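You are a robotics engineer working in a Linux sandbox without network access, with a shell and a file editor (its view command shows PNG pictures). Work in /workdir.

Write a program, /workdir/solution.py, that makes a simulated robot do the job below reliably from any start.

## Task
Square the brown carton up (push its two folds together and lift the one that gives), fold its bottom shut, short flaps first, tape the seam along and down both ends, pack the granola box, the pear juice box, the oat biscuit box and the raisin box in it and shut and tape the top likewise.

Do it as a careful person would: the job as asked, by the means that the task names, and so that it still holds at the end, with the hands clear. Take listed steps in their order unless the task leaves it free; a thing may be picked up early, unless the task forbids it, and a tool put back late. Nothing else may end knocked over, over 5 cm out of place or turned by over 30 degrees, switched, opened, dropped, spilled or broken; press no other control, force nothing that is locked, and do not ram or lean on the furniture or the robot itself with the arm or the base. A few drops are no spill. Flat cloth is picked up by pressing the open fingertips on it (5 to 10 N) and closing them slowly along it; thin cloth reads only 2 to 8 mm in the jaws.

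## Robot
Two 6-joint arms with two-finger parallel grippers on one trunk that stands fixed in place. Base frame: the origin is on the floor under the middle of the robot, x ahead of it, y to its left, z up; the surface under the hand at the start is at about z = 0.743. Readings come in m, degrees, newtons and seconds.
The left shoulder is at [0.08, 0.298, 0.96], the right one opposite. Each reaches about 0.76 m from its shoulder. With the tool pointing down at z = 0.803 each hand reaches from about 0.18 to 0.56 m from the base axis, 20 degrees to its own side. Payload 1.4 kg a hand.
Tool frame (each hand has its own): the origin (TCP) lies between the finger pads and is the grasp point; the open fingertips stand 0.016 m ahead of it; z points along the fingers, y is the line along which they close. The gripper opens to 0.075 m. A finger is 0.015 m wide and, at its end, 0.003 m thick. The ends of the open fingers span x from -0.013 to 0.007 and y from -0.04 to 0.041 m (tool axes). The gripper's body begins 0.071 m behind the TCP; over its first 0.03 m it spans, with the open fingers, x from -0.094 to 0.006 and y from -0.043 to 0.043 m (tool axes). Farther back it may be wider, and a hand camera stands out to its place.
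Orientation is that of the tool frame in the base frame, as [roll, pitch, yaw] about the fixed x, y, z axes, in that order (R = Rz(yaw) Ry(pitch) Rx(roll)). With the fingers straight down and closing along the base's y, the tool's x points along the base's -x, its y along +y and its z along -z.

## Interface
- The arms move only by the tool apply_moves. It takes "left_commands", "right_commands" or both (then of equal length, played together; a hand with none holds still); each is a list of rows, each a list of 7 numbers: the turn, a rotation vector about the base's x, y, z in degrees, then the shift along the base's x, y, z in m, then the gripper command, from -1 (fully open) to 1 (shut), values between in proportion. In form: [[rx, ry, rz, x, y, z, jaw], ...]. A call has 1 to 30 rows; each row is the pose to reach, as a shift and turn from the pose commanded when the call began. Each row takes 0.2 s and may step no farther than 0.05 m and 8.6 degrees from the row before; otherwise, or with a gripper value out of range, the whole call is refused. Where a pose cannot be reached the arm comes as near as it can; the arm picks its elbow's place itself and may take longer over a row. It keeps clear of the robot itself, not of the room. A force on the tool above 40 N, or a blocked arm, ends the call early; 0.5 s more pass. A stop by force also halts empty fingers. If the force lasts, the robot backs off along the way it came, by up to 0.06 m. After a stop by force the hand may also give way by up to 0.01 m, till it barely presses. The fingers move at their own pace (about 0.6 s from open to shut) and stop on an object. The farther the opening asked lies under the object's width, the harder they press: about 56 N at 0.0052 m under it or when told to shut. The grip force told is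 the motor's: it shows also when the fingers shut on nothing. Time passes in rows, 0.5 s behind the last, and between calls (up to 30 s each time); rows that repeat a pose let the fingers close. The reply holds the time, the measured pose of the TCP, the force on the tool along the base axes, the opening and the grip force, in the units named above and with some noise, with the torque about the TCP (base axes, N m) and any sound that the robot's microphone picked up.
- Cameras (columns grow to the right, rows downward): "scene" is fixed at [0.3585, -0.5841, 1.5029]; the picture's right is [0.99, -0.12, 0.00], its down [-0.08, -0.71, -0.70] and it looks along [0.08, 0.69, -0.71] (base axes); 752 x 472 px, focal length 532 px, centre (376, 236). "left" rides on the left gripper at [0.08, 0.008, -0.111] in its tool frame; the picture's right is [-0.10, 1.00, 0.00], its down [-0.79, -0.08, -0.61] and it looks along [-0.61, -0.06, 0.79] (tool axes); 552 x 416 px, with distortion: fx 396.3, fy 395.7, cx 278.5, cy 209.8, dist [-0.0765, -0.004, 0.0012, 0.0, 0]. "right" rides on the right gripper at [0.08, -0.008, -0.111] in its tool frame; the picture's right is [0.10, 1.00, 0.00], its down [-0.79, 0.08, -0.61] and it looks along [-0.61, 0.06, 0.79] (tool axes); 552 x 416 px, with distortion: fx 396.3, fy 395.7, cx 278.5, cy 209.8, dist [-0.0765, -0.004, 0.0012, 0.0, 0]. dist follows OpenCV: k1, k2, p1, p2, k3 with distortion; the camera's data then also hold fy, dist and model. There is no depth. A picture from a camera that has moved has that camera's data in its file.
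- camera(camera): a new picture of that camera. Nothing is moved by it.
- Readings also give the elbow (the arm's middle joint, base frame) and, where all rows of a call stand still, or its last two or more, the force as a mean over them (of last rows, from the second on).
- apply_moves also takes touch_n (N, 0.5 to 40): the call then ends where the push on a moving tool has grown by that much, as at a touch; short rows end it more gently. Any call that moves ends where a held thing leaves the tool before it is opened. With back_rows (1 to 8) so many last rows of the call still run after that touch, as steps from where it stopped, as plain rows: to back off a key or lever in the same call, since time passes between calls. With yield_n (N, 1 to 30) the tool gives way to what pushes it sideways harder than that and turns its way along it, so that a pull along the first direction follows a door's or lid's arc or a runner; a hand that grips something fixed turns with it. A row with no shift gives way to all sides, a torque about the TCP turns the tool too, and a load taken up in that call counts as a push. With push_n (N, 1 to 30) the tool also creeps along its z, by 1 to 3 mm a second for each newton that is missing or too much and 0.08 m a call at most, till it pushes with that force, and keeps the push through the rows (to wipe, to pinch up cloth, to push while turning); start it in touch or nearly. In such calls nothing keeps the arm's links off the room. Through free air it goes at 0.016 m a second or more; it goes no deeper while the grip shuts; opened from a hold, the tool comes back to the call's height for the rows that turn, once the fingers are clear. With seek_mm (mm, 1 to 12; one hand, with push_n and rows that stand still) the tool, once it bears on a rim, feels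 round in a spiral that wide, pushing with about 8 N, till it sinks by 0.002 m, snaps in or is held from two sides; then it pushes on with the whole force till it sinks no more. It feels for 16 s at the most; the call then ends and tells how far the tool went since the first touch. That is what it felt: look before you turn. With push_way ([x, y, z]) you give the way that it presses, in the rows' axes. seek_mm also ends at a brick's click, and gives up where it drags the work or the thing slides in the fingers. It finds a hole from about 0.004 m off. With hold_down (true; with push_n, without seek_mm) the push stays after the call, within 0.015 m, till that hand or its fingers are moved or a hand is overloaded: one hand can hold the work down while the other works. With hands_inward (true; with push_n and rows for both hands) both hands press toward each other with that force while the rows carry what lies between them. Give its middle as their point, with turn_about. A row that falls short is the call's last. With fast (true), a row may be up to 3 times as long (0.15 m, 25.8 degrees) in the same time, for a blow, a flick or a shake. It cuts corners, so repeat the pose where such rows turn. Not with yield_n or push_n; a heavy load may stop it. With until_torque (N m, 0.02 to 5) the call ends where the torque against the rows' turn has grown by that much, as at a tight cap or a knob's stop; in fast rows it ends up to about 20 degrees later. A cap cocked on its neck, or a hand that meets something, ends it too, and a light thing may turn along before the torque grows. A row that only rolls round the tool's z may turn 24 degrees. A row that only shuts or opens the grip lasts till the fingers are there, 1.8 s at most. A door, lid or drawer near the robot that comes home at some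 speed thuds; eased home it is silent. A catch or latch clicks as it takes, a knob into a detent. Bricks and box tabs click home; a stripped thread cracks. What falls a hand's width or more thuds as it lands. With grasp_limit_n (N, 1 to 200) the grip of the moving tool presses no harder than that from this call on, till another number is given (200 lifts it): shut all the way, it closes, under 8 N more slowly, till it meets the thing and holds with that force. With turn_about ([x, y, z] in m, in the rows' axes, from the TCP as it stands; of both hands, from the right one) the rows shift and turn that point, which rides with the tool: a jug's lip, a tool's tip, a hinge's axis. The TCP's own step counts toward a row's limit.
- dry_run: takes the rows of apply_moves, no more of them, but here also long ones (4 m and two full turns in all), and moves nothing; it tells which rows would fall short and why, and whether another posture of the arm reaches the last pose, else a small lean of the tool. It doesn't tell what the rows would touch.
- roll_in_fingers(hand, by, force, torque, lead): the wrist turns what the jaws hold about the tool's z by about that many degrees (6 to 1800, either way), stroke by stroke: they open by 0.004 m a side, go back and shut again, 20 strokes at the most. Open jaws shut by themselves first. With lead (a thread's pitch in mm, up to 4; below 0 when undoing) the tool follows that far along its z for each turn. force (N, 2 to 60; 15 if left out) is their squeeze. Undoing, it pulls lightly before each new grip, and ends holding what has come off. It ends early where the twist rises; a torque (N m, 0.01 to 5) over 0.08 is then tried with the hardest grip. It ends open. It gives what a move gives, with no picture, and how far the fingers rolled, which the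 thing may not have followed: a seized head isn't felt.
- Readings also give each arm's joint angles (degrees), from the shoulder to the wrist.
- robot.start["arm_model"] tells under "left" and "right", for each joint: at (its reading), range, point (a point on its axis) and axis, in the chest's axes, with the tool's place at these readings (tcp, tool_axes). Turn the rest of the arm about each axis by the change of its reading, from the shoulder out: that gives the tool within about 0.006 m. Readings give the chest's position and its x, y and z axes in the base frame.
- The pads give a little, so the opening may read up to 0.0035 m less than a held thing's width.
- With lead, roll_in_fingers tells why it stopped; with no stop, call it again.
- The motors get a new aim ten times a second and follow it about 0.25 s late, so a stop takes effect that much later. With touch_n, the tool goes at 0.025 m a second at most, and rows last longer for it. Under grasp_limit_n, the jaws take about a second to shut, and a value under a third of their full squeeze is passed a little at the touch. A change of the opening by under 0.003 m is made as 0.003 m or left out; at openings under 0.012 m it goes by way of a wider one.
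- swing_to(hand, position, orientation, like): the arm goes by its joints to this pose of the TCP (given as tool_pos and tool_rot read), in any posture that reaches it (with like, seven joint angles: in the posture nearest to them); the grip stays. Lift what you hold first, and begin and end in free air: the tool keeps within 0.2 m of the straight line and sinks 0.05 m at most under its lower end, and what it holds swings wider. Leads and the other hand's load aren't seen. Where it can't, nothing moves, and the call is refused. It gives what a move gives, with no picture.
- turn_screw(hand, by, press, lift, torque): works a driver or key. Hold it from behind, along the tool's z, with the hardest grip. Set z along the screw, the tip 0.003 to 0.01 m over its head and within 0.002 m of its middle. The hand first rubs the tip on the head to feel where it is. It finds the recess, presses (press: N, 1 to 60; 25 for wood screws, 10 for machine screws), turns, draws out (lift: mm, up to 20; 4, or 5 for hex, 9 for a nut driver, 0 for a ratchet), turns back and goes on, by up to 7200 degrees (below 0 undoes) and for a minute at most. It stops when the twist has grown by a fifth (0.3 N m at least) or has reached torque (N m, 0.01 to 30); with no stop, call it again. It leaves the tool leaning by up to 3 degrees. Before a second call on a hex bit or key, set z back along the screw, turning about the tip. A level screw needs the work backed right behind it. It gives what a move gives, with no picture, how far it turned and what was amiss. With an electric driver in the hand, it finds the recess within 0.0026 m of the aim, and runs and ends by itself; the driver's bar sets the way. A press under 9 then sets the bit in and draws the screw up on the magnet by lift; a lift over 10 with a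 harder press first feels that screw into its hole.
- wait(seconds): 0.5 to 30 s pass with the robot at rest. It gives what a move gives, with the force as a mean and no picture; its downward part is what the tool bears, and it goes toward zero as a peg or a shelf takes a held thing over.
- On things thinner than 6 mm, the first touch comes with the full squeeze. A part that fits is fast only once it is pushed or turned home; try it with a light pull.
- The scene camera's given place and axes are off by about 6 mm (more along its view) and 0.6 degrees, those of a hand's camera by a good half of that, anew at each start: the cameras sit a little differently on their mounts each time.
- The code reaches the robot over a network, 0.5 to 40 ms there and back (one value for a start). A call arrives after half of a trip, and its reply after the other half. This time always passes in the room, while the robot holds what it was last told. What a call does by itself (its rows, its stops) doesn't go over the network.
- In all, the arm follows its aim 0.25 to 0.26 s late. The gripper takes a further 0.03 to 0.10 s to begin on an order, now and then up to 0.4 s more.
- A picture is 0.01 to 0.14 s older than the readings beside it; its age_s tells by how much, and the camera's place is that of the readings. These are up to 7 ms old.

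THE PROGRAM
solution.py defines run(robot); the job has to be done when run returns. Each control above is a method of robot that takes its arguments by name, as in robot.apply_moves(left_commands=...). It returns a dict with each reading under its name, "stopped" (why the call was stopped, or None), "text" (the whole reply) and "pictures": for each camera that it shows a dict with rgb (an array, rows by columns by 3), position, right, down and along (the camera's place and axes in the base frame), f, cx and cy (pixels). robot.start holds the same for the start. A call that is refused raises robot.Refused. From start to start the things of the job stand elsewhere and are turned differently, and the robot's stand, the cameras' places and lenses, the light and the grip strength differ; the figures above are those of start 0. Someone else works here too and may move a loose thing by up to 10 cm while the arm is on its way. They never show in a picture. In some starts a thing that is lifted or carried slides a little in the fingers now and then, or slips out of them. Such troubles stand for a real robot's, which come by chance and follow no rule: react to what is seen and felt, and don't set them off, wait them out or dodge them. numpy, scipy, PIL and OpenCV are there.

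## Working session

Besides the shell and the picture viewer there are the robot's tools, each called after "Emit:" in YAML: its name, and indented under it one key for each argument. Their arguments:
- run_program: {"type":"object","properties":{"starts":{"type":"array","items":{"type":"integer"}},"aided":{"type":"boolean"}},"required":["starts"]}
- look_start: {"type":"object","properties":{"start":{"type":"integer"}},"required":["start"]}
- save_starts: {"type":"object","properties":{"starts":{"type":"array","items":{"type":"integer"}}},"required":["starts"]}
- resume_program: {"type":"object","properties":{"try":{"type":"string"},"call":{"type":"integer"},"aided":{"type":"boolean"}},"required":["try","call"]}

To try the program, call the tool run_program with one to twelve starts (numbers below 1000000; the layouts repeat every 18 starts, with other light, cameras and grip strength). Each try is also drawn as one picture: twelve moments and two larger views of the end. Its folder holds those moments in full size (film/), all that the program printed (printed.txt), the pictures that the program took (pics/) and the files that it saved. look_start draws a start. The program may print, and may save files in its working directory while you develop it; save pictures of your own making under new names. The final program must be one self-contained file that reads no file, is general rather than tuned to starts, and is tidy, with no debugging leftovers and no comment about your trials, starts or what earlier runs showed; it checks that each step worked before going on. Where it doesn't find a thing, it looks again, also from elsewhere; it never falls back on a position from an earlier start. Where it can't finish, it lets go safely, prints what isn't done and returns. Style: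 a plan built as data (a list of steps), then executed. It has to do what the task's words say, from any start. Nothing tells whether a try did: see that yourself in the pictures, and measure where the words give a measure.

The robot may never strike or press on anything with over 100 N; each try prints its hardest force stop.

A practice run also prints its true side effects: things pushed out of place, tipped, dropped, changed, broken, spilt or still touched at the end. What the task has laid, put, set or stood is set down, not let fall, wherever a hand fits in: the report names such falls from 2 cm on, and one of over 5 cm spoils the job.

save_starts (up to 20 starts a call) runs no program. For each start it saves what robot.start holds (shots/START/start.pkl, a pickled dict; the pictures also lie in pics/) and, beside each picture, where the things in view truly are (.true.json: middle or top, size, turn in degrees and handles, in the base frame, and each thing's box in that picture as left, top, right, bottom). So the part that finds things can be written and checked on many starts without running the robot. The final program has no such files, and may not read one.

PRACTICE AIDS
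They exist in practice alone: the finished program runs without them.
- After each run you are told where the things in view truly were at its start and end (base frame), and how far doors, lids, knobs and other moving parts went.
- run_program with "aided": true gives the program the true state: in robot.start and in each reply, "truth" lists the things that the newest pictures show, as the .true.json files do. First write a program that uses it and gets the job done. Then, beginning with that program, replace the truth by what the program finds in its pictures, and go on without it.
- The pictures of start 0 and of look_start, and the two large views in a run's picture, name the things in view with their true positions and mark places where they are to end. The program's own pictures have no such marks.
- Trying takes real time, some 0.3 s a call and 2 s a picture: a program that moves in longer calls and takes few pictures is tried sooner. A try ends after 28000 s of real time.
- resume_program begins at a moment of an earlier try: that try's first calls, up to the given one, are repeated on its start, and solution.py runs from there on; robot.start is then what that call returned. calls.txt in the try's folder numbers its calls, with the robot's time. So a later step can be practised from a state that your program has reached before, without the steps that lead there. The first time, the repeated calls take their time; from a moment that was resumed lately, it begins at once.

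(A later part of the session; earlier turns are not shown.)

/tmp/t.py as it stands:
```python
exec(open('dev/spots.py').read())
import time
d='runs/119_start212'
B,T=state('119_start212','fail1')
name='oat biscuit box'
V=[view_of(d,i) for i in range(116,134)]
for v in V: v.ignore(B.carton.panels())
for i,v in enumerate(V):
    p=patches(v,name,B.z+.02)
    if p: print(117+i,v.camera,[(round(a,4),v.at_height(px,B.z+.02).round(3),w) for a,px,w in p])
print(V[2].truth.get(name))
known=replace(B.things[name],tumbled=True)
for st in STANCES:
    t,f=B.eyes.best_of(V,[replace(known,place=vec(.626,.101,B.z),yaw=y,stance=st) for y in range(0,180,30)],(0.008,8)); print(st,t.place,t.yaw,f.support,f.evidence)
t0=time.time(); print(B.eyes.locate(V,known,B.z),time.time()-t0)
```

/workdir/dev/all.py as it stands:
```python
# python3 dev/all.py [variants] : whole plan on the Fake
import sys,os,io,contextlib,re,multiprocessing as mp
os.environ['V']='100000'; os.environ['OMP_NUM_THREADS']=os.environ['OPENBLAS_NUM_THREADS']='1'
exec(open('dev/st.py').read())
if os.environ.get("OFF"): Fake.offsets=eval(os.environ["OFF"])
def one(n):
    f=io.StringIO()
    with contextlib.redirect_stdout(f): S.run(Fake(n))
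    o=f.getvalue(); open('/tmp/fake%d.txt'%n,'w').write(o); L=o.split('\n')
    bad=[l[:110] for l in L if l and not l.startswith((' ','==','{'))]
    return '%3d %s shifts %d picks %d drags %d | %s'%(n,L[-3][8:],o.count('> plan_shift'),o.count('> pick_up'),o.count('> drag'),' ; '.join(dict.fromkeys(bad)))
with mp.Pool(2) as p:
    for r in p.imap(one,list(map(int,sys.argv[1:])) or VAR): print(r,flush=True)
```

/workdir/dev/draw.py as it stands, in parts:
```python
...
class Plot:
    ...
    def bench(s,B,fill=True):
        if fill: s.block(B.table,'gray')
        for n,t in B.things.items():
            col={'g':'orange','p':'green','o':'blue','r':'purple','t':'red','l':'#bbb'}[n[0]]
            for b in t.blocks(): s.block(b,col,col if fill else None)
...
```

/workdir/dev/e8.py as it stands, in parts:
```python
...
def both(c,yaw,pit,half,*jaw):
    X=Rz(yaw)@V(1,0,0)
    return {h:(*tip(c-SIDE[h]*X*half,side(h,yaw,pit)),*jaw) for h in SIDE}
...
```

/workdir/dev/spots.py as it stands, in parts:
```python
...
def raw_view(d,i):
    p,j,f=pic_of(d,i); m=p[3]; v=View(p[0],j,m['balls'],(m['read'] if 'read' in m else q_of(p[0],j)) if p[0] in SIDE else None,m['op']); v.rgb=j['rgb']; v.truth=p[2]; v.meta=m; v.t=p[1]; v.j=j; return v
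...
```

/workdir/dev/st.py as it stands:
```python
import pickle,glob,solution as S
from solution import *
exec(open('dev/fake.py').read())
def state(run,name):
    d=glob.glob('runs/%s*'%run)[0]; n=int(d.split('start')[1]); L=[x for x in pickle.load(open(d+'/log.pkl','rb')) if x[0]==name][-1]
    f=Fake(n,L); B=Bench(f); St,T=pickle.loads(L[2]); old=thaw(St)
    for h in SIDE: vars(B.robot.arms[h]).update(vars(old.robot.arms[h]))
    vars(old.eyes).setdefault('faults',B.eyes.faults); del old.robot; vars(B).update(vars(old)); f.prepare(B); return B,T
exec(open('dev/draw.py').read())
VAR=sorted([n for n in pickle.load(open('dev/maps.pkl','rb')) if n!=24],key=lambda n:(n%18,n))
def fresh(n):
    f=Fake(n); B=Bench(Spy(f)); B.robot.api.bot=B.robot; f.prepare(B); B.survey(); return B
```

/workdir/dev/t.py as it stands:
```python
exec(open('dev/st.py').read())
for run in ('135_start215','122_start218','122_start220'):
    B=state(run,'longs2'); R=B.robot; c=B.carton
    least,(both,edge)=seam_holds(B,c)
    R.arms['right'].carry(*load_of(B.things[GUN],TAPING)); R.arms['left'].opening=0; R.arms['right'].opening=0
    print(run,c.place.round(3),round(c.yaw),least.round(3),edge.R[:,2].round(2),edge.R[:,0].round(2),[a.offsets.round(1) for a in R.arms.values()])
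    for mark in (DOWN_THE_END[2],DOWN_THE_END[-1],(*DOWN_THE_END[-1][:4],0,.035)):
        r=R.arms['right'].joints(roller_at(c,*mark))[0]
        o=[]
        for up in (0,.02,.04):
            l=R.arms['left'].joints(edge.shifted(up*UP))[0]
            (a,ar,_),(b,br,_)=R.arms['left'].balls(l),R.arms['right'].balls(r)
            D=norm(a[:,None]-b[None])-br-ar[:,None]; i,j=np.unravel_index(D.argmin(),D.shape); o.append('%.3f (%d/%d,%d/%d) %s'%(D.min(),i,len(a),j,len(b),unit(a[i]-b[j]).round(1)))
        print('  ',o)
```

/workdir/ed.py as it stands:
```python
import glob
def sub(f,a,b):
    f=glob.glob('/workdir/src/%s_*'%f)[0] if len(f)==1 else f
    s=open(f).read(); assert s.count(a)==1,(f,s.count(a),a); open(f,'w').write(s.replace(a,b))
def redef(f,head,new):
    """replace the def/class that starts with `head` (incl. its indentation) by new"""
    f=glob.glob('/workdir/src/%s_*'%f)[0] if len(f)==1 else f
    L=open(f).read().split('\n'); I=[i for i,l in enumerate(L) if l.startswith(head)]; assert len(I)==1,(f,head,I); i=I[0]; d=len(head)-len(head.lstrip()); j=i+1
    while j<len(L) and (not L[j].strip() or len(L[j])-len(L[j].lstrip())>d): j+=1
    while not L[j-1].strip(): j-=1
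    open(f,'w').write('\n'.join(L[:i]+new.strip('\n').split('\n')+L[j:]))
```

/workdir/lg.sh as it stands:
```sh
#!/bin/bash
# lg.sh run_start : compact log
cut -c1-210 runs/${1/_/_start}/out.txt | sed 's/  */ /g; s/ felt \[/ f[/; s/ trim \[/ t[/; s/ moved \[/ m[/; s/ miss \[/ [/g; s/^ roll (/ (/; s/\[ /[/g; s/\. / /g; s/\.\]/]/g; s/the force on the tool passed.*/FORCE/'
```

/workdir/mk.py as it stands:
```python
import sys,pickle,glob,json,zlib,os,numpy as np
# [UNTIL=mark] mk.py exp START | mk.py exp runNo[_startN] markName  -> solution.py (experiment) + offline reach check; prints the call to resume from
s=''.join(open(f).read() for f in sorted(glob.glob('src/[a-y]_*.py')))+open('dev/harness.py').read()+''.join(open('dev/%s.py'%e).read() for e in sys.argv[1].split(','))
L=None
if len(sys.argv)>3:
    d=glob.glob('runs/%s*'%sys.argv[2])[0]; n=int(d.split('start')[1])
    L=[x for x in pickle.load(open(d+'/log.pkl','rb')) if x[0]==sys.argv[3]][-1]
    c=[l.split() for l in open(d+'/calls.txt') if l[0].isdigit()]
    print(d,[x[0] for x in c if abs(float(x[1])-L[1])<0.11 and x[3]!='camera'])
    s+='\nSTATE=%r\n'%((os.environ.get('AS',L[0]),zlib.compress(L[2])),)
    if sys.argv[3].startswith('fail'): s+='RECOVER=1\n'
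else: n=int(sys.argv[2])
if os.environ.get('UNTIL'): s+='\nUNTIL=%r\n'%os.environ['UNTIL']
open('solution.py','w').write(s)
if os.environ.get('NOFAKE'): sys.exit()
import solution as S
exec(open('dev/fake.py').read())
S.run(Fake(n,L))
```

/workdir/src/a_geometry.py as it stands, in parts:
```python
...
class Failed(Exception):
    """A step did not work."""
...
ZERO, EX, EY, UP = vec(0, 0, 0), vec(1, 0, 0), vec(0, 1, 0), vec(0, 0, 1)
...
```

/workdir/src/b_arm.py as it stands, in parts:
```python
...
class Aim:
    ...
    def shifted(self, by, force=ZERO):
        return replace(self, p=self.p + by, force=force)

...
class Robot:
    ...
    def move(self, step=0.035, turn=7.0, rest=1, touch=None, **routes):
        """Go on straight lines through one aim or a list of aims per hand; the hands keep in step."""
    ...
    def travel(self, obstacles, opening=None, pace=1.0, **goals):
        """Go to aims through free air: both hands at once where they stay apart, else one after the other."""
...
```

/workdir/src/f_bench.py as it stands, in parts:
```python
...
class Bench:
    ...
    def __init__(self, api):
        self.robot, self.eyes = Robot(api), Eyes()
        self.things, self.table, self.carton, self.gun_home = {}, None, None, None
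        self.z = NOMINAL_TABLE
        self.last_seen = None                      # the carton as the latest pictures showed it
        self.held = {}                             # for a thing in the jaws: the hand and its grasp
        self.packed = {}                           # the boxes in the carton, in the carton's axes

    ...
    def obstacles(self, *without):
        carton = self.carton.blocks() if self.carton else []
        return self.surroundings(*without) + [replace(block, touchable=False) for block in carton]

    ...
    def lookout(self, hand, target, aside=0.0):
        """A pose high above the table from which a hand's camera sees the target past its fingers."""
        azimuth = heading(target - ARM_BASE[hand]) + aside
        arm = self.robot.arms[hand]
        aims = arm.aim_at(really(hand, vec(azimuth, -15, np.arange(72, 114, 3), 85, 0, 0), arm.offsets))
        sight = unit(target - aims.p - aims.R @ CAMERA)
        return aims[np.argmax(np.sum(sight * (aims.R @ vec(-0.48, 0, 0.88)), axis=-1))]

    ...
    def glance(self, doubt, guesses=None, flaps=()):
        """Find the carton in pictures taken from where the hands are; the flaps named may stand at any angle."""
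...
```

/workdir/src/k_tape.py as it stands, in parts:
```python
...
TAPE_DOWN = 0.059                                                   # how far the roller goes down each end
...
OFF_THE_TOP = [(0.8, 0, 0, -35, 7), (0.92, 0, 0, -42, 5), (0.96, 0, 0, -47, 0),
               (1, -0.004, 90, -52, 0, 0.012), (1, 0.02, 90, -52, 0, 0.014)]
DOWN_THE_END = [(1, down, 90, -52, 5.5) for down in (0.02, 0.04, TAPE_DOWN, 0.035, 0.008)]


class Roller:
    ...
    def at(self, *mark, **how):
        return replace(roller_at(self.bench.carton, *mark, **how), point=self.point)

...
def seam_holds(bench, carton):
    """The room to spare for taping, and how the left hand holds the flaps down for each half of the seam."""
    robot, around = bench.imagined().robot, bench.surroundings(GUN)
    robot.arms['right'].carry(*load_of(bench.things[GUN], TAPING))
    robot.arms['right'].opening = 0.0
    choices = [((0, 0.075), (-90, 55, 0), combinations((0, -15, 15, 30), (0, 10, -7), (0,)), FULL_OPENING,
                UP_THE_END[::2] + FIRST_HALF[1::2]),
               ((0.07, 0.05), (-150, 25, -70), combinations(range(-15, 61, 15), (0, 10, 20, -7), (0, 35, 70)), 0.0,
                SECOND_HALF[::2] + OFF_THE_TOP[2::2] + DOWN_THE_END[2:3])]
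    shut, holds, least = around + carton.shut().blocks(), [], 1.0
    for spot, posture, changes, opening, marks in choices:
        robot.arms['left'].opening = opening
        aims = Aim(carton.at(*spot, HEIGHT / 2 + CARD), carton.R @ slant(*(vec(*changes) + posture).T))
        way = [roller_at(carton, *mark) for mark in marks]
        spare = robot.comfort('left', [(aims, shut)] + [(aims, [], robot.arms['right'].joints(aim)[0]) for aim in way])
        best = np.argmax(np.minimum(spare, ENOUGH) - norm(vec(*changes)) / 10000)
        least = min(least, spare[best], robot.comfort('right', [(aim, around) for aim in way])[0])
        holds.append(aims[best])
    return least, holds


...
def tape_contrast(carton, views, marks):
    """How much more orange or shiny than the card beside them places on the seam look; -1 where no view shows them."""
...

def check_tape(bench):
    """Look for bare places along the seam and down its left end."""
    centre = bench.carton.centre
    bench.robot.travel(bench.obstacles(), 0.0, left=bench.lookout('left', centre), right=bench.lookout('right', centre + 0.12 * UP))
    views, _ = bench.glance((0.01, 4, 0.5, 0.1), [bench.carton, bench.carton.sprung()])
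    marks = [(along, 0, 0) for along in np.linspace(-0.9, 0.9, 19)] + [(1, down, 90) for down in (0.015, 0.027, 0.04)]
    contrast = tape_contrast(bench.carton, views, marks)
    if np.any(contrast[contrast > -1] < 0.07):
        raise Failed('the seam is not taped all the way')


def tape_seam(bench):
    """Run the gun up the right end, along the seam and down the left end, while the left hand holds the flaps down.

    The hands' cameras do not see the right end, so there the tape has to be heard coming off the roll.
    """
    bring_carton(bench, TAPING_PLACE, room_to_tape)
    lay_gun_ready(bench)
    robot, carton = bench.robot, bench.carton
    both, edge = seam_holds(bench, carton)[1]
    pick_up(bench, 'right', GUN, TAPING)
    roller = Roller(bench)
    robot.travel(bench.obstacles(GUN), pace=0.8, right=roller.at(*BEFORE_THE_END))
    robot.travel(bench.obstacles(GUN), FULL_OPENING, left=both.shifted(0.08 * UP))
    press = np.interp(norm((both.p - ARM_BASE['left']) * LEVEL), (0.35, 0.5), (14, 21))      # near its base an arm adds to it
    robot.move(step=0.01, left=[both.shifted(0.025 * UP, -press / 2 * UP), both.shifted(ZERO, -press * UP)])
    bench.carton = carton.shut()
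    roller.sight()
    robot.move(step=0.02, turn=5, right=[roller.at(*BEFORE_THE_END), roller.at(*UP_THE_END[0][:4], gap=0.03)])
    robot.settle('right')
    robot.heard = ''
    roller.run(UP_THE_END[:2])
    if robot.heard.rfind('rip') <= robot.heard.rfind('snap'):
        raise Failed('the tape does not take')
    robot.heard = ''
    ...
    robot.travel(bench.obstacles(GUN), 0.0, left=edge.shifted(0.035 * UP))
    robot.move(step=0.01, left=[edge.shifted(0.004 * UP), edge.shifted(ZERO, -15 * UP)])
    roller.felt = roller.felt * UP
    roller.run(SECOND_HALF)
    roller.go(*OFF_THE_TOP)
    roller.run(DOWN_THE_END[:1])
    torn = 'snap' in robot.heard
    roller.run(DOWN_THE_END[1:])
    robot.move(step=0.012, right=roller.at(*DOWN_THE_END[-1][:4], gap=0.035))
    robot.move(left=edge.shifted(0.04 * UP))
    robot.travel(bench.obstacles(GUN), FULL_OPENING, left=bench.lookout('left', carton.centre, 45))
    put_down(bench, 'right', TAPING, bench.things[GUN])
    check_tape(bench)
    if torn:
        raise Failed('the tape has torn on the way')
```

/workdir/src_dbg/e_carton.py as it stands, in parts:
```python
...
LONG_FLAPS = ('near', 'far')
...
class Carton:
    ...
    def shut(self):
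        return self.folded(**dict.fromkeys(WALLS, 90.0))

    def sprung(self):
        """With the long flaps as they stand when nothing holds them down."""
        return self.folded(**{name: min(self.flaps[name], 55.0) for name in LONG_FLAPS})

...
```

```bash
cd /workdir && grep -n "def state" -A8 dev/st.py; sed -i "s/B=state(run,'longs2');/B=state(run,'longs2')[0];/" dev/t.py;  python3 -c "exec(open('dev/t.py').read())"; grep -B3 "other arm" runs/134_start2050/out.txt | cut -c1-170; grep -B2 -m2 "robot's body" runs/119_start217/out.txt runs/109_start53/out.txt runs/135_start2011/out.txt | cut -c1-210
```

```text
4:def state(run,name):
5-    d=glob.glob('runs/%s*'%run)[0]; n=int(d.split('start')[1]); L=[x for x in pickle.load(open(d+'/log.pkl','rb')) if x[0]==name][-1]
6-    f=Fake(n,L); B=Bench(f); St,T=pickle.loads(L[2]); old=thaw(St)
7-    for h in SIDE: vars(B.robot.arms[h]).update(vars(old.robot.arms[h]))
8-    vars(old.eyes).setdefault('faults',B.eyes.faults); del old.robot; vars(B).update(vars(old)); f.prepare(B); return B,T
9-exec(open('dev/draw.py').read())
10-VAR=sorted([n for n in pickle.load(open('dev/maps.pkl','rb')) if n!=24],key=lambda n:(n%18,n))
11-def fresh(n):
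12-    f=Fake(n); B=Bench(Spy(f)); B.robot.api.bot=B.robot; f.prepare(B); B.survey(); return B
135_start215 [ 0.428 -0.073  0.745] 45 0.018 [-0.   -0.82 -0.57] [-0.57  0.47 -0.67] [array([-0. ,  0.4,  0. ,  0.5, -1.5, -0.5]), array([-0.4, -0.6,  0.8,  2.2, -0. ,  1.2])]
   ['0.038 (11/22,13/26) [ 0.7  0.7 -0.2]', '0.036 (11/22,13/26) [ 0.7  0.7 -0.1]', '0.036 (11/22,13/26) [0.7 0.7 0.1]']
   ['0.038 (20/22,15/26) [-0.3  0.6  0.7]', '0.038 (8/22,13/26) [ 1.  0. -0.]', '0.038 (8/22,13/26) [1.  0.  0.1]']
   ['0.013 (21/22,15/26) [-0.7  0.7  0.2]', '0.016 (21/22,15/26) [-0.7  0.7  0.2]', '0.019 (21/22,15/26) [-0.7  0.7  0.2]']
122_start218 [ 0.43  -0.152  0.732] 43 0.023 [-0.03 -0.82 -0.57] [-0.55  0.49 -0.67] [array([-0.3,  0.9,  0.3,  4.7,  0.3, -0. ]), array([-0.1,  0.1,  0.3, -2.4, -0.4,  0.7])]
   ['0.038 (11/22,13/26) [ 0.7  0.7 -0.2]', '0.036 (11/22,13/26) [ 0.7  0.7 -0.1]', '0.036 (11/22,13/26) [0.7 0.7 0.1]']
   ['0.040 (8/22,13/26) [ 1.  -0.  -0.2]', '0.038 (8/22,13/26) [ 1. -0. -0.]', '0.038 (8/22,13/26) [ 1.  -0.   0.1]']
   ['0.039 (20/22,15/26) [-0.1  0.7  0.6]', '0.044 (20/22,15/26) [-0.2  0.7  0.7]', '0.044 (11/22,13/26) [ 0.8  0.5 -0.3]']
122_start220 [ 0.429 -0.152  0.74 ] 46 0.021 [-0.2  -0.79 -0.57] [-0.86  0.42 -0.28] [array([-0.1,  0.7,  0.3,  1.8,  0.4,  2.1]), array([-0. ,  0.5,  0.3, -0.8,  0.3,  1.1])]
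   ['0.034 (11/22,13/26) [0.7 0.7 0. ]', '0.037 (11/22,13/26) [0.7 0.7 0.2]', '0.042 (11/22,13/26) [0.7 0.7 0.4]']
   ['0.030 (19/22,15/26) [0.5 0.7 0.6]', '0.033 (19/22,15/26) [0.4 0.7 0.6]', '0.034 (11/22,13/26) [ 0.7  0.7 -0. ]']
   ['0.028 (20/22,15/26) [0.3 0.9 0.3]', '0.030 (20/22,15/26) [0.2 0.9 0.4]', '0.032 (20/22,15/26) [0.2 0.9 0.4]']
   !! 1129.7 apply_moves ['heard: snap, rip']
   roll (1, 0.035, 90, -52, 5.5) True miss [ 2  0 -9] felt [  0 -10  -2] trim [1 0 0] FL [-1.  1. 19.]  snap, rip
   roll (1, 0.008, 90, -52, 5.5) True miss [-2 -1 -5] felt [  0 -11  -2] trim [2 0 4] FL [ 0.  1. 18.]  rip
   !! 1132.5 apply_moves ['right hand out of reach, approached as far as the arm can: row 3 (row 3: the arm would meet the other arm; short by 0.008 m and 1.0 degrees)']
   !! 1134.0 apply_moves ['right hand out of reach, approached as far as the arm can: row 1 (row 1: the arm would meet the other arm; short by 0.027 m and 4.0 degrees)']
   !! 1135.5 apply_moves ['right hand out of reach, approached as far as the arm can: row 1 (row 1: the arm would meet the other arm; short by 0.025 m and 3.0 degrees)']
runs/119_start217/out.txt-   spot True gran -5,-6,-0 | z 2
runs/119_start217/out.txt-   spot True gran -1,-5,1 | z 2
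runs/119_start217/out.txt:   !! 55.9 apply_moves ["left hand out of reach, approached as far as the arm can: row 8 (row 8: the arm would meet the robot's body; short by 0.006 m and 0.0 degrees)"]
runs/119_start217/out.txt:   !! 57.7 apply_moves ["left hand out of reach, approached as far as the arm can: row 1 (row 1: the arm would meet the robot's body; short by 0.011 m and 1.0 degrees)"]
--
runs/109_start53/out.txt-   spot True gran -5,-1,-1 | z -6
runs/109_start53/out.txt-   spot True gran -1,-8,0 | z -6
runs/109_start53/out.txt:   !! 867.0 apply_moves ["left hand out of reach, approached as far as the arm can: row 10 (row 10: the arm would meet the robot's body; short by 0.004 m and 0.0 degrees)"]
runs/109_start53/out.txt:   !! 868.6 apply_moves ["left hand out of reach, approached as far as the arm can: row 1 (row 1: the arm would meet the robot's body; short by 0.007 m and 0.0 degrees)"]
--
runs/135_start2011/out.txt-  > put_down (0.62 0.17 -13)
runs/135_start2011/out.txt-  > plan_shift (0.28 -0.23 -65) -> (0.36 -0.12 -10)
runs/135_start2011/out.txt:   !! 234.7 apply_moves ["left hand out of reach, approached as far as the arm can: row 5 (row 5: the arm would meet the robot's body; short by 0.005 m and 0.0 degrees)"]
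runs/135_start2011/out.txt:   !! 236.1 apply_moves ["left hand out of reach, approached as far as the arm can: row 1 (row 1: the arm would meet the robot's body; short by 0.01 m and 1.0 degrees)"]
```

```bash
cd /workdir && python3 - <<'E'
exec(open('ed.py').read())
sub('k',"DOWN_THE_END = [(1, down, 90, -52, 5.5) for down in (0.02, 0.04, TAPE_DOWN, 0.035, 0.008)]\n","DOWN_THE_END = [(1, down, 90, -52, 5.5) for down in (0.02, 0.04, TAPE_DOWN, 0.035, 0.008)]\nOFF_THE_END = (1, 0.008, 90, -52, 0, 0.02)\n")
sub('k',"SECOND_HALF[::2] + OFF_THE_TOP[2::2] + DOWN_THE_END[2:3])]","SECOND_HALF[::2] + OFF_THE_TOP[2::2] + [DOWN_THE_END[2], OFF_THE_END])]")
sub('k',"    robot.move(step=0.012, right=roller.at(*DOWN_THE_END[-1][:4], gap=0.035))\n","    bench.strip_laid = not torn\n    robot.move(step=0.01, right=roller.at(*OFF_THE_END))\n")
sub('k','''    check_tape(bench)
    if torn:
        raise Failed('the tape has torn on the way')
''','''    if torn:
        raise Failed('the tape has torn on the way')


def tape_seam(bench):
    """Lay a strip of tape, and look for bare places along the seam and down its left end."""
    if not bench.strip_laid:
        lay_strip(bench)
    carton = bench.carton
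    bench.robot.travel(bench.obstacles(), 0.0, left=bench.lookout('left', carton.centre),
                       right=bench.lookout('right', carton.centre + 0.12 * UP))
    views, _ = bench.glance((0.01, 4, 0.5, 0.1), [replace(carton.shut(), skew=0.0), carton.sprung()])
    marks = [(along, 0, 0) for along in np.linspace(-0.9, 0.9, 19)] + [(1, down, 90) for down in (0.015, 0.027, 0.04)]
    contrast, bench.strip_laid = tape_contrast(bench.carton, views, marks), False
    if np.any(contrast[contrast > -1] < 0.07):
        raise Failed('the seam is not taped all the way')
''')
s=open('src/k_tape.py').read()
a=s.index('def check_tape(bench):'); b=s.index('def tape_seam(bench):')
s=s[:a]+s[b:].replace('def tape_seam(bench):','def lay_strip(bench):',1)
open('src/k_tape.py','w').write(s)
sub('k',"    robot.move(step=0.01, left=[both.shifted(0.025 * UP, -press / 2 * UP), both.shifted(ZERO, -press * UP)])\n",
"""    landing = [(0.025, 0.5)] if min(carton.flaps[name] for name in LONG_FLAPS) < 70 else [(0.004, 0), (0, 0.3), (0, 0.6)]
    robot.move(step=0.01, left=[both.shifted(rise * UP, -share * press * UP) for rise, share in landing + [(0, 1)]])
""")
sub('f',"        self.packed = {}  ","        self.strip_laid = False                    # whether a strip of tape is on and has yet to be looked over\n        self.packed = {}  ")
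E
grep -rn "check_tape\|tape_seam" dev/*.py mk.py src/z* 2>/dev/null | cut -c1-160 | head; ls src dev | tr '\n' ' '; cat > dev/t.py <<'E'
exec(open('dev/spots.py').read())
for i in range(136,148):
    v=raw_view('runs/135_start7',i); print(i,v.camera,v.truth.get('pear juice box',{}).get('centre'),v.truth.get('pear juice box',{}).get('yaw'))
E
python3 -c "exec(open('dev/t.py').read())"
```

```text
dev/fake.py:14:        B.survey=survey; S.check_tape=lambda b: b.look(); S.Roller.sight=lambda r: r.bench.robot.move(right=r.at(*S.IN_SIGHT))
dev/h1.py:9:    steps(B,done,[('survey',canon),('square',square_up),('stand',stand_up),('shorts',fold_short_flaps),('turn',lambda B:shift_carton(B,B.stations['t
dev/tc.py:3:# for each check_tape in runs: per view brightness & chroma contrast along the seam
dev: X.pkl all.py base0.py cal.pkl cal.py cal1.py cal2.py cal3.py calX.pkl draw.py dups.py e1.py e10.py e11.py e2.py e3.py e4.py e5.py e6.py e7.py e8.py e9.py f1.py f2.py f3.py f4.py f5.py f6.py fake.py g1.py g2.py h1.py h2.py h3.py h4.py h5.py h6.py harness.py inside.pkl j1.py j2.py j3.py k1.py k2.py maps.pkl maps_122.pkl maps_old.pkl ov.py p.py probe.py q1.py r1.py s1.py s2.py s3.py seam.py slip.py spots.py st.py stands.py sv.py t.py tc.py tools.py vt.py x1.py  src: a_geometry.py b_arm.py c_view.py d_things.py e_carton.py f_bench.py g_shift.py h_square.py i_fold.py j_handle.py k_tape.py l_boxes.py m_station.py n_pack.py y_plan.py 136 left [0.173, 0.437, 0.749] 97.0
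137 left [0.173, 0.437, 0.749] 97.0
138 right [0.173, 0.437, 0.749] 97.0
139 scene [0.173, 0.437, 0.749] 97.0
140 left [0.173, 0.437, 0.749] 97.0
141 scene [0.173, 0.437, 0.749] 97.0
142 left [0.146, 0.372, 0.749] 100.0
143 scene [0.146, 0.372, 0.749] 100.0
144 left [0.146, 0.372, 0.749] 100.0
145 scene [0.146, 0.372, 0.749] 100.0
146 left [0.146, 0.372, 0.749] 100.0
147 right [0.146, 0.372, 0.749] 100.0
```

```bash
cd /workdir && sed -i 's/S.check_tape=lambda b: b.look();/S.tape_contrast=lambda c,v,m: np.ones(len(m));/' dev/fake.py && grep -n "thaw" dev/harness.py | head -5 | cut -c1-260; ./lg.sh 135_1000 | awk '/mark pack3/{p=1} p{print} /mark pack4/{exit}' | cut -c1-170; ./lg.sh 135_2011 | awk '/mark longs2/{p=1} p{print} /mark rec1/{exit}' | cut -c1-250; grep "1361.5" runs/135_start2011/out.txt; ./lg.sh 135_1000 | awk '/mark tape2/{p=1} p{print}' | grep -v '!!' | cut -c1-170; sed -n 160,186p src/b_arm.py
```

```text
10:def thaw(x):
11:    if isinstance(x,(list,tuple)): return type(x)(thaw(v) for v in x)
13:    d={k:thaw(v) for k,v in x.items() if k!='__c'}
87:        done,blob=STATE; S,T=_pk.loads(_zl.decompress(blob)); spy.T={**T,**spy.T}; old=thaw(S)
== mark pack3 1465.5 cpu 190
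 > choose_station (0.40 -0.02 -40) -> (0.40 -0.02 -40) spare 0.017 
 > plan_shift (0.40 -0.02 -40) -> (0.32 -0.07 -40)
 !! 1482.4 apply_moves ['stopped in row 3 (right hand): FORCE
pack a box: the arms have stopped: stopped in row 3 (right hand): FORCE
== mark fail3 1483.9 cpu 194
 see#277 t=1500 [0.314 -0.071] yaw -38 skew 0 n1 f1 l1 r1 sup 0.57/148 | err [2 -1 -3] -0 wall 89.8 bb=90 fb=90 lb=90 rb=90
== mark rec3 1500.4 cpu 197
 > choose_station (0.31 -0.07 -38) -> (0.31 -0.07 -38) spare 0.018 
 > pick_up pear juice box (0.60 -0.05 -33) off 0.000 dip 45
 spot True pear 3,-4,0 | z -2
 spot True pear 4,-6,1 | z -2
 > put_down (0.55 0.21 -40)
 see#284 t=1536 [0.314 -0.07 ] yaw -38 skew 0 n1 f0 l2 r0 sup 0.55/142 | err [2 0 -3] -0 wall 89.8 bb=90 fb=90 rb=90
 > pick_up pear juice box (0.55 0.21 -40) off 0.000 dip 65
 spot True pear 2,-2,-0 | z -2
 spot True pear 5,-3,0 | z -2
 inside #289 pear juice box 0.085
 see#292 t=1585 [0.312 -0.068] yaw -38 skew 0 n2 f1 l1 r0 sup 0.53/136 | err [1 1 -3] -0 wall 89.8 bb=90 fb=90 lb=90 rb=90
 packed: rais [36 -39 -30] yaw -1 tilt 0 | oat [-33 -56 -27] yaw -0 tilt 0 | gran [38 60 -24] yaw 1 tilt 0 | pear [-32 56 -24] yaw -0 tilt 0 |
== mark pack4 1585.0 cpu 200
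== mark longs2 1316.7 cpu 128
 > choose_station (0.43 -0.03 57) -> (0.43 -0.03 57) spare 0.011 
 > pick_up tape gun (0.31 -0.39 60) off -0.060 dip 80
 spot True tape 1,9,0 | z -6
 spot True tape 2,9,0 | z -6
 see#204 t=1358 [0.428 -0.026] yaw 57 skew -0 n90 f90 l90 r90 sup 0.56/71 | err [-2 5 0] -1 wall 89.8 bt=90 fb=90 ft=88 lt=90 rt=90
 sight [-2 -0 4]
 !! 1361.5 apply_moves ['the right wrist leant on something, up to 12 N', 'stopped in row 13 (right hand): the arm was blocked; the commanded pose is now the measured one']
tape the top: the arms have stopped: stopped in row 13 (right hand): the arm was blocked; the commanded pose is now the measured one
== mark fail1 1362.9 cpu 132
 > put_down (0.30 -0.39 60)
 see#207 t=1391 [0.431 -0.027] yaw 57 skew -1 n53 f51 l87 r89 sup 0.62/144 | err [2 4 0] -0 wall 89.8 bt=52 fb=90 ft=50 lt=87 rt=88
== mark rec1 1390.8 cpu 133
   !! 1361.5 apply_moves ['the right wrist leant on something, up to 12 N', 'stopped in row 13 (right hand): the arm was blocked; the commanded pose is now the measured one']
== mark tape2 2057.3 cpu 227
 > pick_up tape gun (0.00 -0.63 385) off -0.065 dip 80
 spot True tape 3,3,1 | z -9
 spot True tape 1,3,1 | z -9
 > put_down (-0.02 -0.49 -18)
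put the tape gun back: the arms have stopped: a pose is out of reach
== mark fail5 2087.7 cpu 230
 see#364 t=2105 [0.406 -0.107] yaw 48 skew 1 n103 f76 l88 r90 sup 0.57/109 | err [1 2 -3] -0 wall 89.8 bt=90 ft=90 lt=90 rt=90
== mark rec5 2105.1 cpu 230
 > pick_up tape gun (-0.02 -0.49 -18) off -0.065 dip 80
 spot True tape 2,1,1 | z -9
 spot True tape 6,2,1 | z -9
 > put_down (-0.02 -0.49 -18)
== mark home 2145.9 cpu 233
== mark clear 2150.5 cpu 233
== mark end 2150.5 cpu 233
        return q, np.minimum(np.minimum(read - Q_MIN, Q_MAX - read).min(axis=-1), 600 * stretch)

    def aim_at(self, q):
        return Aim(*forward(self.hand, q), point=ZERO)

    def solve(self, aim):
        """Joint angles for an aim; at the end of the arm's reach the tool may lean a little."""
        def miss(angles):
            got = self.aim_at(angles)
            return np.r_[(got.p + got.R @ aim.point - aim.p) / 0.004, to_rotvec(got.R @ aim.R.T) / 15]

        q, slack = self.joints(aim)
        if slack < 2:
            error = misreading(self.hand, q, self.offsets) * (1, 1, 0, 1, 1, 1)
            low, high = Q_MIN + error + vec(2, 2, 12, 2, 2, 2), Q_MAX + error - 2
            q = optimize.least_squares(miss, np.clip(q, low + 0.01, high - 0.01), bounds=(low, high), max_nfev=20).x
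            if norm(miss(q)) > 1:
                raise Failed(f'the {self.hand} hand cannot reach {aim.p.round(3)}')
        return q

    def commands(self, path, joints):
        """Poses to command so that the soft, sticky joints follow a path of aims."""
        result = []
        read = joints - misreading(self.hand, np.array(joints), self.offsets)
        for aim, q, motors, ahead in zip(path, joints, read, joints[1:] + joints[-1:]):
            self.drag = np.clip(self.drag + 6 * (q - self.q), -friction(q), friction(q))
            self.aim, self.q = aim, q
```

```bash
cd /workdir && python3 mk.py p 14 | tail -1; python3 dev/all.py 209 215 226 2011 2050 7 89 11 2>&1 | cut -c1-250; NOFAKE=1 python3 mk.py p 135_start215 fail3
```

```text
kinematics ok, cpu 33
Still running in the background as job /tmp/bash_jobs.1000/74b47ff18091 (pid 31025).
```

```bash
cat /tmp/bash_jobs.1000/74b47ff18091/stdout; cd /workdir; grep -E "^(209|215|226|2011|2050|  7| 89| 11) " /tmp/all.txt | sort -u | cut -c1-100; for n in 209 215 226 2011 2050 7; do grep -A1 "mark longs" /tmp/fake$n.txt | grep choose | cut -c1-100; done
```

```text
kinematics ok, cpu 33
209 end 1225.3 cpu 297 shifts 10 picks 9 drags 4 | 
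215 end 1071.6 cpu 57 shifts 6 picks 12 drags 1 | 
226 end 1367.6 cpu 124 shifts 10 picks 13 drags 3 | pack a box: the carton was in the way of a box
2011 end 1251.3 cpu 99 shifts 11 picks 12 drags 2 | pack a box: the carton was in the way of a box
2050 end 979.4 cpu 42 shifts 6 picks 9 drags 0 | 
  7 end 1103.0 cpu 70 shifts 7 picks 10 drags 2 | 
 89 end 1117.9 cpu 62 shifts 7 picks 13 drags 1 | pack a box: the carton was in the way of a box
 11 end 1198.4 cpu 291 shifts 10 picks 11 drags 2 | 
runs/135_start215 ['691']
  7 end 1106.0 cpu 46 shifts 7 picks 10 drags 2 | 
 11 end 1198.0 cpu 155 shifts 10 picks 11 drags 2 | 
 89 end 1119.0 cpu 48 shifts 7 picks 13 drags 1 | pack a box: the carton was in the way of a box
2011 end 1224.3 cpu 70 shifts 10 picks 12 drags 2 | pack a box: the carton was in the way of a box
2011 end 1224.3 cpu 72 shifts 10 picks 12 drags 2 | pack a box: the carton was in the way of a box
2050 end 989.6 cpu 31 shifts 6 picks 9 drags 0 | 
209 end 1224.0 cpu 164 shifts 10 picks 9 drags 4 | 
209 end 1224.0 cpu 166 shifts 10 picks 9 drags 4 | 
215 end 1074.7 cpu 42 shifts 6 picks 12 drags 1 | 
215 end 1074.7 cpu 43 shifts 6 picks 12 drags 1 | 
226 end 1307.4 cpu 84 shifts 10 picks 14 drags 2 | 
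226 end 1307.4 cpu 86 shifts 10 picks 14 drags 2 | 
  > choose_station (0.43 -0.03 56) -> (0.43 -0.03 56) spare 0.006 
  > choose_station (0.42 0.05 66) -> (0.42 0.05 66) spare 0.000 
  > choose_station (0.43 -0.15 46) -> (0.43 -0.15 46) spare 0.017 
  > choose_station (0.40 -0.11 46) -> (0.40 -0.11 46) spare 0.017 
  > choose_station (0.40 -0.15 46) -> (0.40 -0.15 46) spare 0.020 
  > choose_station (0.40 -0.11 46) -> (0.40 -0.11 46) spare 0.014 
  > choose_station (0.43 -0.07 56) -> (0.43 -0.07 56) spare 0.019 
  > choose_station (0.43 -0.03 56) -> (0.43 -0.03 56) spare 0.014 
  > choose_station (0.37 -0.23 36) -> (0.37 -0.23 36) spare 0.016 
  > choose_station (0.37 -0.11 36) -> (0.37 -0.11 36) spare 0.012 
  > choose_station (0.44 -0.01 56) -> (0.44 -0.01 56) spare 0.010 
  > choose_station (0.45 -0.01 56) -> (0.45 -0.01 56) spare 0.011 
```

```bash
cd /workdir && python3 - <<'E'
exec(open('ed.py').read())
sub('k',"SECOND_HALF[::2] + OFF_THE_TOP[2::2] + [DOWN_THE_END[2], OFF_THE_END])]","SECOND_HALF[::2] + OFF_THE_TOP[2::2] + DOWN_THE_END[2:3])]")
E
NOFAKE=1 python3 mk.py p 135_start215 fail3
```

```text
runs/135_start215 ['691']
```

Emit:
resume_program:
  try: "135_start215"
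  call: 691
  aided: true

```text
start 215: the program ran to its end; ended at 1988 s after 372 calls; force stops 1, the hardest at 40 N; side effects: none; picture: runs/136_start215/film.png
truly, at the start (base frame, m): brown carton middle [0.381, -0.224, 0.747], turned -114.0 degrees; granola box middle [0.347, 0.036, 0.764], turned -151.0 degrees; brown carton inside top [0.34, -0.206, 0.834], turned -114.0 degrees; pear juice box middle [0.59, 0.128, 0.764], turned 142.0 degrees; oat biscuit box middle [0.556, -0.1, 0.761], turned -27.0 degrees; raisin box middle [0.64, -0.013, 0.758], turned -157.0 degrees; brown carton front bottom flap middle [0.295, -0.186, 0.747], turned to 0.0 degrees (shut 90.0, open 0.0); brown carton back bottom flap middle [0.226, -0.341, 0.757], turned to 0.0 degrees (shut 90.0, open 0.0); brown carton left bottom flap middle [0.313, -0.155, 0.754], turned to 0.0 degrees (shut 90.0, open 0.0); brown carton back wall middle [0.312, -0.379, 0.757], turned to 178.0 degrees (shut 90.0, open 0.0); brown carton left wall middle [0.395, -0.192, 0.754], turned to 2.0 degrees (shut 90.0, open 0.0); brown carton front top flap middle [0.466, -0.262, 0.747], turned to 0.0 degrees (shut 90.0, open 0.0); brown carton left top flap middle [0.477, -0.228, 0.754], turned to 0.0 degrees (shut 90.0, open 0.0); brown carton back top flap middle [0.398, -0.417, 0.757], turned to 0.0 degrees (shut 90.0, open 0.0); leaflet middle [0.605, -0.444, 0.878], turned -128.0 degrees; red tape gun middle [0.108, -0.58, 0.775], turned -55.0 degrees
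truly, at the end (base frame, m): brown carton middle [0.489, -0.011, 0.798], turned -45.0 degrees; brown carton back top flap middle [0.398, -0.104, 0.848], turned to 90.2 degrees (shut 90.0, open 0.0); brown carton back wall middle [0.367, -0.135, 0.798], turned to 90.3 degrees (shut 90.0, open 0.0); brown carton left top flap middle [0.372, -0.017, 0.845], turned to 90.0 degrees (shut 90.0, open 0.0); brown carton left wall middle [0.342, 0.013, 0.798], turned to 89.7 degrees (shut 90.0, open 0.0); brown carton right top flap middle [0.484, -0.128, 0.845], turned to 90.0 degrees (shut 90.0, open 0.0); brown carton front top flap middle [0.459, -0.041, 0.848], turned to 90.3 degrees (shut 90.0, open 0.0); brown carton right wall middle [0.515, -0.158, 0.798], turned to 89.7 degrees (shut 90.0, open 0.0); red tape gun middle [0.32, -0.496, 0.775], turned 70.0 degrees
truly, parts that move: brown carton front bottom flap turns from 90 (shut) to 0 (open) degrees: 0 at the start, 0 to 90.3 on the way, 90 at the end; brown carton back bottom flap turns from 90 (shut) to 0 (open) degrees: 0 at the start, -9.2 to 90.3 on the way, 90 at the end; brown carton left bottom flap turns from 90 (shut) to 0 (open) degrees: 0 at the start, 0 to 111.3 on the way, 89.7 at the end; brown carton back wall turns from 90 (shut) to 0 (open) degrees: 178 at the start, 45 to 178 on the way, 90.3 at the end; brown carton left wall turns from 90 (shut) to 0 (open) degrees: 2 at the start, 2 to 135 on the way, 89.7 at the end; brown carton front top flap turns from 90 (shut) to 0 (open) degrees: 0 at the start, -8 to 90.3 on the way, 90.3 at the end; brown carton left top flap turns from 90 (shut) to 0 (open) degrees: 0 at the start, -0.7 to 106.1 on the way, 90 at the end; brown carton back top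 flap turns from 90 (shut) to 0 (open) degrees: 0 at the start, -1.1 to 90.3 on the way, 90.2 at the end
```

```bash
cd /workdir && ./lg.sh 136_215 | head -32 | cut -c1-190; grep -n "FL " runs/122_start2{18,19,20,21,22}/out.txt | grep "(-1, 0.059" | sed 's/.*start\([0-9]*\).*FL/\1/' | cut -c1-40 | tr '\n' ';'
```

```text
== mark fail1 1344.2 cpu 0
 > put_down (0.32 -0.49 71)
 !! 1360.2 apply_moves ['heard: snap']
 see#3 t=1374 [0.428 -0.073] yaw 46 skew 0 n70 f77 l90 r88 sup 0.64/74 | err [-0 -0 -1] 0 wall 89.7 bb=90 bt=90 fb=90 ft=90 lb=90 lt=90 rt=90
== mark rec1 1374.0 cpu 1
look the table over: not found: pear juice box, oat biscuit box, raisin box
== mark fail2 1402.0 cpu 28
 see#27 t=1434 [0.431 -0.074] yaw 46 skew 1 n102 f77 l91 r88 sup 0.60/77 | err [3 -1 -1] 0 wall 89.7 bt=90 ft=90 lt=90 rt=90
== mark rec2 1434.0 cpu 29
look the table over: not found: pear juice box, oat biscuit box, raisin box
== mark fail3 1461.9 cpu 57
 see#51 t=1496 [0.427 -0.07 ] yaw 47 skew 2 n102 f77 l89 r86 sup 0.60/75 | err [-1 2 -1] 1 wall 89.7 bt=90 ft=90 lt=90 rt=90
== mark rec3 1496.2 cpu 58
look the table over: not found: pear juice box, oat biscuit box, raisin box
== mark fail4 1524.0 cpu 86
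 see#75 t=1558 [0.43 -0.069] yaw 47 skew 2 n102 f77 l91 r86 sup 0.60/75 | err [1 3 -1] 1 wall 89.7 bt=90 ft=90 lt=90 rt=90
== mark rec4 1558.2 cpu 87
look the table over: not found: pear juice box, oat biscuit box, raisin box
== mark fail5 1586.0 cpu 115
 see#99 t=1620 [0.423 -0.063] yaw 47 skew 2 n70 f77 l91 r86 sup 0.56/67 | err [-6 9 -1] 2 wall 89.7 bt=90 ft=90 lt=90 rt=90
== mark rec5 1619.6 cpu 116
look the table over: not found: pear juice box, oat biscuit box, raisin box
== mark fail6 1647.1 cpu 145
 see#123 t=1682 [0.429 -0.071] yaw 46 skew 0 n70 f77 l91 r87 sup 0.61/72 | err [0 2 -1] 1 wall 89.7 bt=90 ft=90 lt=90 rt=90
== mark rec6 1681.8 cpu 146
look the table over: not found: pear juice box, oat biscuit box, raisin box
== mark fail7 1710.2 cpu 173
 see#147 t=1743 [0.433 -0.072] yaw 45 skew 1 n70 f77 l91 r89 sup 0.63/73 | err [4 0 -1] 0 wall 89.7 bt=90 ft=90 lt=90 rt=90
== mark rec7 1743.1 cpu 174
look the table over: not found: pear juice box, oat biscuit box, raisin box
== mark fail8 1771.0 cpu 202
 see#171 t=1804 [0.428 -0.068] yaw 47 skew 0 n70 f77 l89 r89 sup 0.62/75 | err [-0 5 -1] 2 wall 89.7 bt=90 ft=90 lt=90 rt=90
218 [-3.  2. 28.] ;218 [-2.  3. 28.]  rip;219 [-2.  3. 28.] ;219 [-1.  3. 29.]  rip;220 [-1.  3. 26.] ;220 [-1.  3. 29.]  rip, snap, rip;221 [-1.  1. 24.] ;221 [-2.  0. 26.]  rip;222 [-2.  2. 28.] ;222 [-2.  4. 29.]  rip;
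```

```bash
cd /workdir && grep -B2 -A1 '!!' runs/136_start215/out.txt | cut -c1-200 | head -20; sed -i 's/for name in LONG_FLAPS) < 70 else/for name in LONG_FLAPS) < 63 else/' src/k_tape.py; AS=longs2 NOFAKE=1 python3 mk.py p 135_start215 fail3
```

```text
== mark fail1 1344.2 cpu 0
  > put_down (0.32 -0.49 71)
   !! 1360.2 apply_moves ['heard: snap']
   see#3 t=1374 [ 0.428 -0.073] yaw 46 skew 0 n70 f77 l90 r88 sup 0.64/74 | err [-0. -0. -1.] 0 wall 89.7 bb=90 bt=90 fb=90 ft=90 lb=90 lt=90 rt=90
runs/135_start215 ['691']
```

Emit:
resume_program:
  try: "135_start215"
  call: 691
  aided: true

```text
start 215: the program ran to its end; ended at 1615 s after 132 calls; force stops 1, the hardest at 41 N; side effects: none; picture: runs/137_start215/film.png
truly, at the start (base frame, m): brown carton middle [0.381, -0.224, 0.747], turned -114.0 degrees; granola box middle [0.347, 0.036, 0.764], turned -151.0 degrees; brown carton inside top [0.34, -0.206, 0.834], turned -114.0 degrees; pear juice box middle [0.59, 0.128, 0.764], turned 142.0 degrees; oat biscuit box middle [0.556, -0.1, 0.761], turned -27.0 degrees; raisin box middle [0.64, -0.013, 0.758], turned -157.0 degrees; brown carton front bottom flap middle [0.295, -0.186, 0.747], turned to 0.0 degrees (shut 90.0, open 0.0); brown carton back bottom flap middle [0.226, -0.341, 0.757], turned to 0.0 degrees (shut 90.0, open 0.0); brown carton left bottom flap middle [0.313, -0.155, 0.754], turned to 0.0 degrees (shut 90.0, open 0.0); brown carton back wall middle [0.312, -0.379, 0.757], turned to 178.0 degrees (shut 90.0, open 0.0); brown carton left wall middle [0.395, -0.192, 0.754], turned to 2.0 degrees (shut 90.0, open 0.0); brown carton front top flap middle [0.466, -0.262, 0.747], turned to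 0.0 degrees (shut 90.0, open 0.0); brown carton left top flap middle [0.477, -0.228, 0.754], turned to 0.0 degrees (shut 90.0, open 0.0); brown carton back top flap middle [0.398, -0.417, 0.757], turned to 0.0 degrees (shut 90.0, open 0.0); leaflet middle [0.605, -0.444, 0.878], turned -128.0 degrees; red tape gun middle [0.108, -0.58, 0.775], turned -55.0 degrees
truly, at the end (base frame, m): brown carton middle [0.484, -0.007, 0.798], turned -43.0 degrees; red tape gun middle [0.115, -0.574, 0.775], turned -60.0 degrees
truly, parts that move: brown carton front bottom flap turns from 90 (shut) to 0 (open) degrees: 0 at the start, 0 to 90 on the way, 90 at the end; brown carton back bottom flap turns from 90 (shut) to 0 (open) degrees: 0 at the start, 0 to 90 on the way, 90 at the end; brown carton left bottom flap turns from 90 (shut) to 0 (open) degrees: 0 at the start, 0 to 89.7 on the way, 89.7 at the end; brown carton back wall turns from 90 (shut) to 0 (open) degrees: 178 at the start, 90.3 to 178 on the way, 90.4 at the end; brown carton left wall turns from 90 (shut) to 0 (open) degrees: 2 at the start, 2 to 89.7 on the way, 89.6 at the end; brown carton front top flap turns from 90 (shut) to 0 (open) degrees: 0 at the start, 0 to 90.3 on the way, 90.3 at the end; brown carton left top flap turns from 90 (shut) to 0 (open) degrees: 0 at the start, 0 to 90.1 on the way, 90 at the end; brown carton back top flap turns from 90 (shut) to 0 (open) degrees: 0 at the start, 0 to 90.3 on the way, 90.2 at the end
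```

```bash
cd /workdir && ./lg.sh 137_215 | cut -c1-150 | head -44
```

```text
== mark fail1 1344.2 cpu 0
 > put_down (0.32 -0.49 71)
 !! 1360.3 apply_moves ['heard: snap']
 see#3 t=1374 [0.428 -0.072] yaw 46 skew 2 n102 f78 l90 r88 sup 0.62/73 | err [-0 0 -1] 0 wall 89.7 bt=90 ft=90 lt=90 rt=90
== mark rec1 1374.1 cpu 1
 > choose_station (0.43 -0.07 46) -> (0.43 -0.07 46) spare 0.018 
 > pick_up tape gun (0.32 -0.49 71) off -0.060 dip 80
 spot True tape -1,7,0 | z -7
 spot True tape -1,7,1 | z -7
 see#10 t=1409 [0.467 -0.093] yaw 52 skew 1 n90 f90 l90 r90 sup 0.49/17 | err [-6 11 -1] -1 wall 89.7 bb=90 bt=90 fb=90 ft=90 lb=90 lt=90 rt=90
tape the top: the tape gun sits askew in the jaws
== mark fail2 1409.0 cpu 8
 > put_down (0.32 -0.49 71)
 see#13 t=1438 [0.474 -0.104] yaw 54 skew 0 n70 f77 l91 r85 sup 0.64/86 | err [1 0 -1] 1 wall 89.7 bt=90 ft=90 lt=90 rt=90
== mark rec2 1438.1 cpu 8
 > choose_station (0.47 -0.10 54) -> (0.43 -0.07 46) spare 0.018 
 > plan_shift (0.47 -0.10 54) -> (0.43 -0.07 46)
 !! 1444.5 apply_moves ['stopped in row 19 (left hand): FORCE
tape the top: the arms have stopped: stopped in row 19 (left hand): FORCE
== mark fail3 1446.0 cpu 10
 see#16 t=1454 [0.475 -0.105] yaw 53 skew 1 n71 f88 l91 r84 sup 0.58/93 | err [2 -1 -1] 0 wall 89.7 bt=90 ft=90 lt=90 rt=90
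== mark rec3 1453.8 cpu 11
 > choose_station (0.47 -0.10 53) -> (0.43 -0.07 46) spare 0.018 
 > plan_shift (0.47 -0.10 53) -> (0.43 -0.07 46)
 see#19 t=1473 [0.423 -0.07 ] yaw 46 skew 0 n71 f90 l91 r86 sup 0.57/88 | err [-0 -1 -1] 0 wall 89.7 bt=90 ft=90 lt=90 rt=90
 > pick_up tape gun (0.32 -0.49 71) off -0.060 dip 80
 spot True tape -1,7,-0 | z -7
 spot True tape -1,5,0 | z -7
 see#26 t=1509 [0.422 -0.068] yaw 46 skew 0 n90 f90 l90 r90 sup 0.53/44 | err [-1 2 -1] 0 wall 89.7 bt=90 ft=90 lt=90
 sight [-6 0 0]
 (-1, 0.059, -90, 32, 5) True [-4 2 0] f[0 1 0] t[2 0 0] FL [-1 3 24] rip
 !! 1516.5 apply_moves ['heard: snap, rip']
 (-1, 0.03, -90, 32, 5) True [0 1 -3] f[0 2 0] t[2 0 1] FL [-2 2 24] snap, rip
 (-1, 0.011, -90, 32, 4) True [1 0 -1] f[0 2 0] t[2 0 2] FL [-1 2 24] 
 (-0.9, 0, 0, 30, 0, 0.008) True [1 -1 0] f[0 2 0] t[1 0 0] FL [-1 2 23] 
 (-0.9, 0, 0, 30, 3) True [-1 -3 -5] f[0 2 0] t[2 2 0] FL [-1 1 23] rip
 (-0.88, 0, 0, 28, 7) True [1 -7 -6] f[0 2 -4] t[1 7 0] FL [-1 2 23] 
 (-0.7, 0, 0, 16, 7) True [3 2 -3] f[0 2 -5] t[0 6 0] FL [-2 1 23] rip
 (-0.45, 0, 0, 3, 7) True [1 3 -1] f[0 2 -6] t[-1 4 0] FL [-1 2 23] rip
 (-0.2, 0, 0, 0, 7) True [0 -1 0] f[0 2 -6] t[-1 5 0] FL [-1 1 23] rip
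 (0.15, 0, 0, 0, 7) True [1 -2 0] f[0 0 -6] t[-1 6 0] FL [-1 -1 19] rip
 (0.42, 0, 0, -9, 7) True [-1 3 0] f[0 0 -6] t[-1 4 0] FL [-1 0 19] rip
 (0.64, 0, 0, -26, 7) True [-2 2 1] f[0 0 -6] t[0 3 0] FL [-1 0 19] rip
 (1, 0.02, 90, -52, 5.5) True [-9 -14 0] f[0 -9 -6] t[6 0 0] FL [-1 -0 18] rip
```

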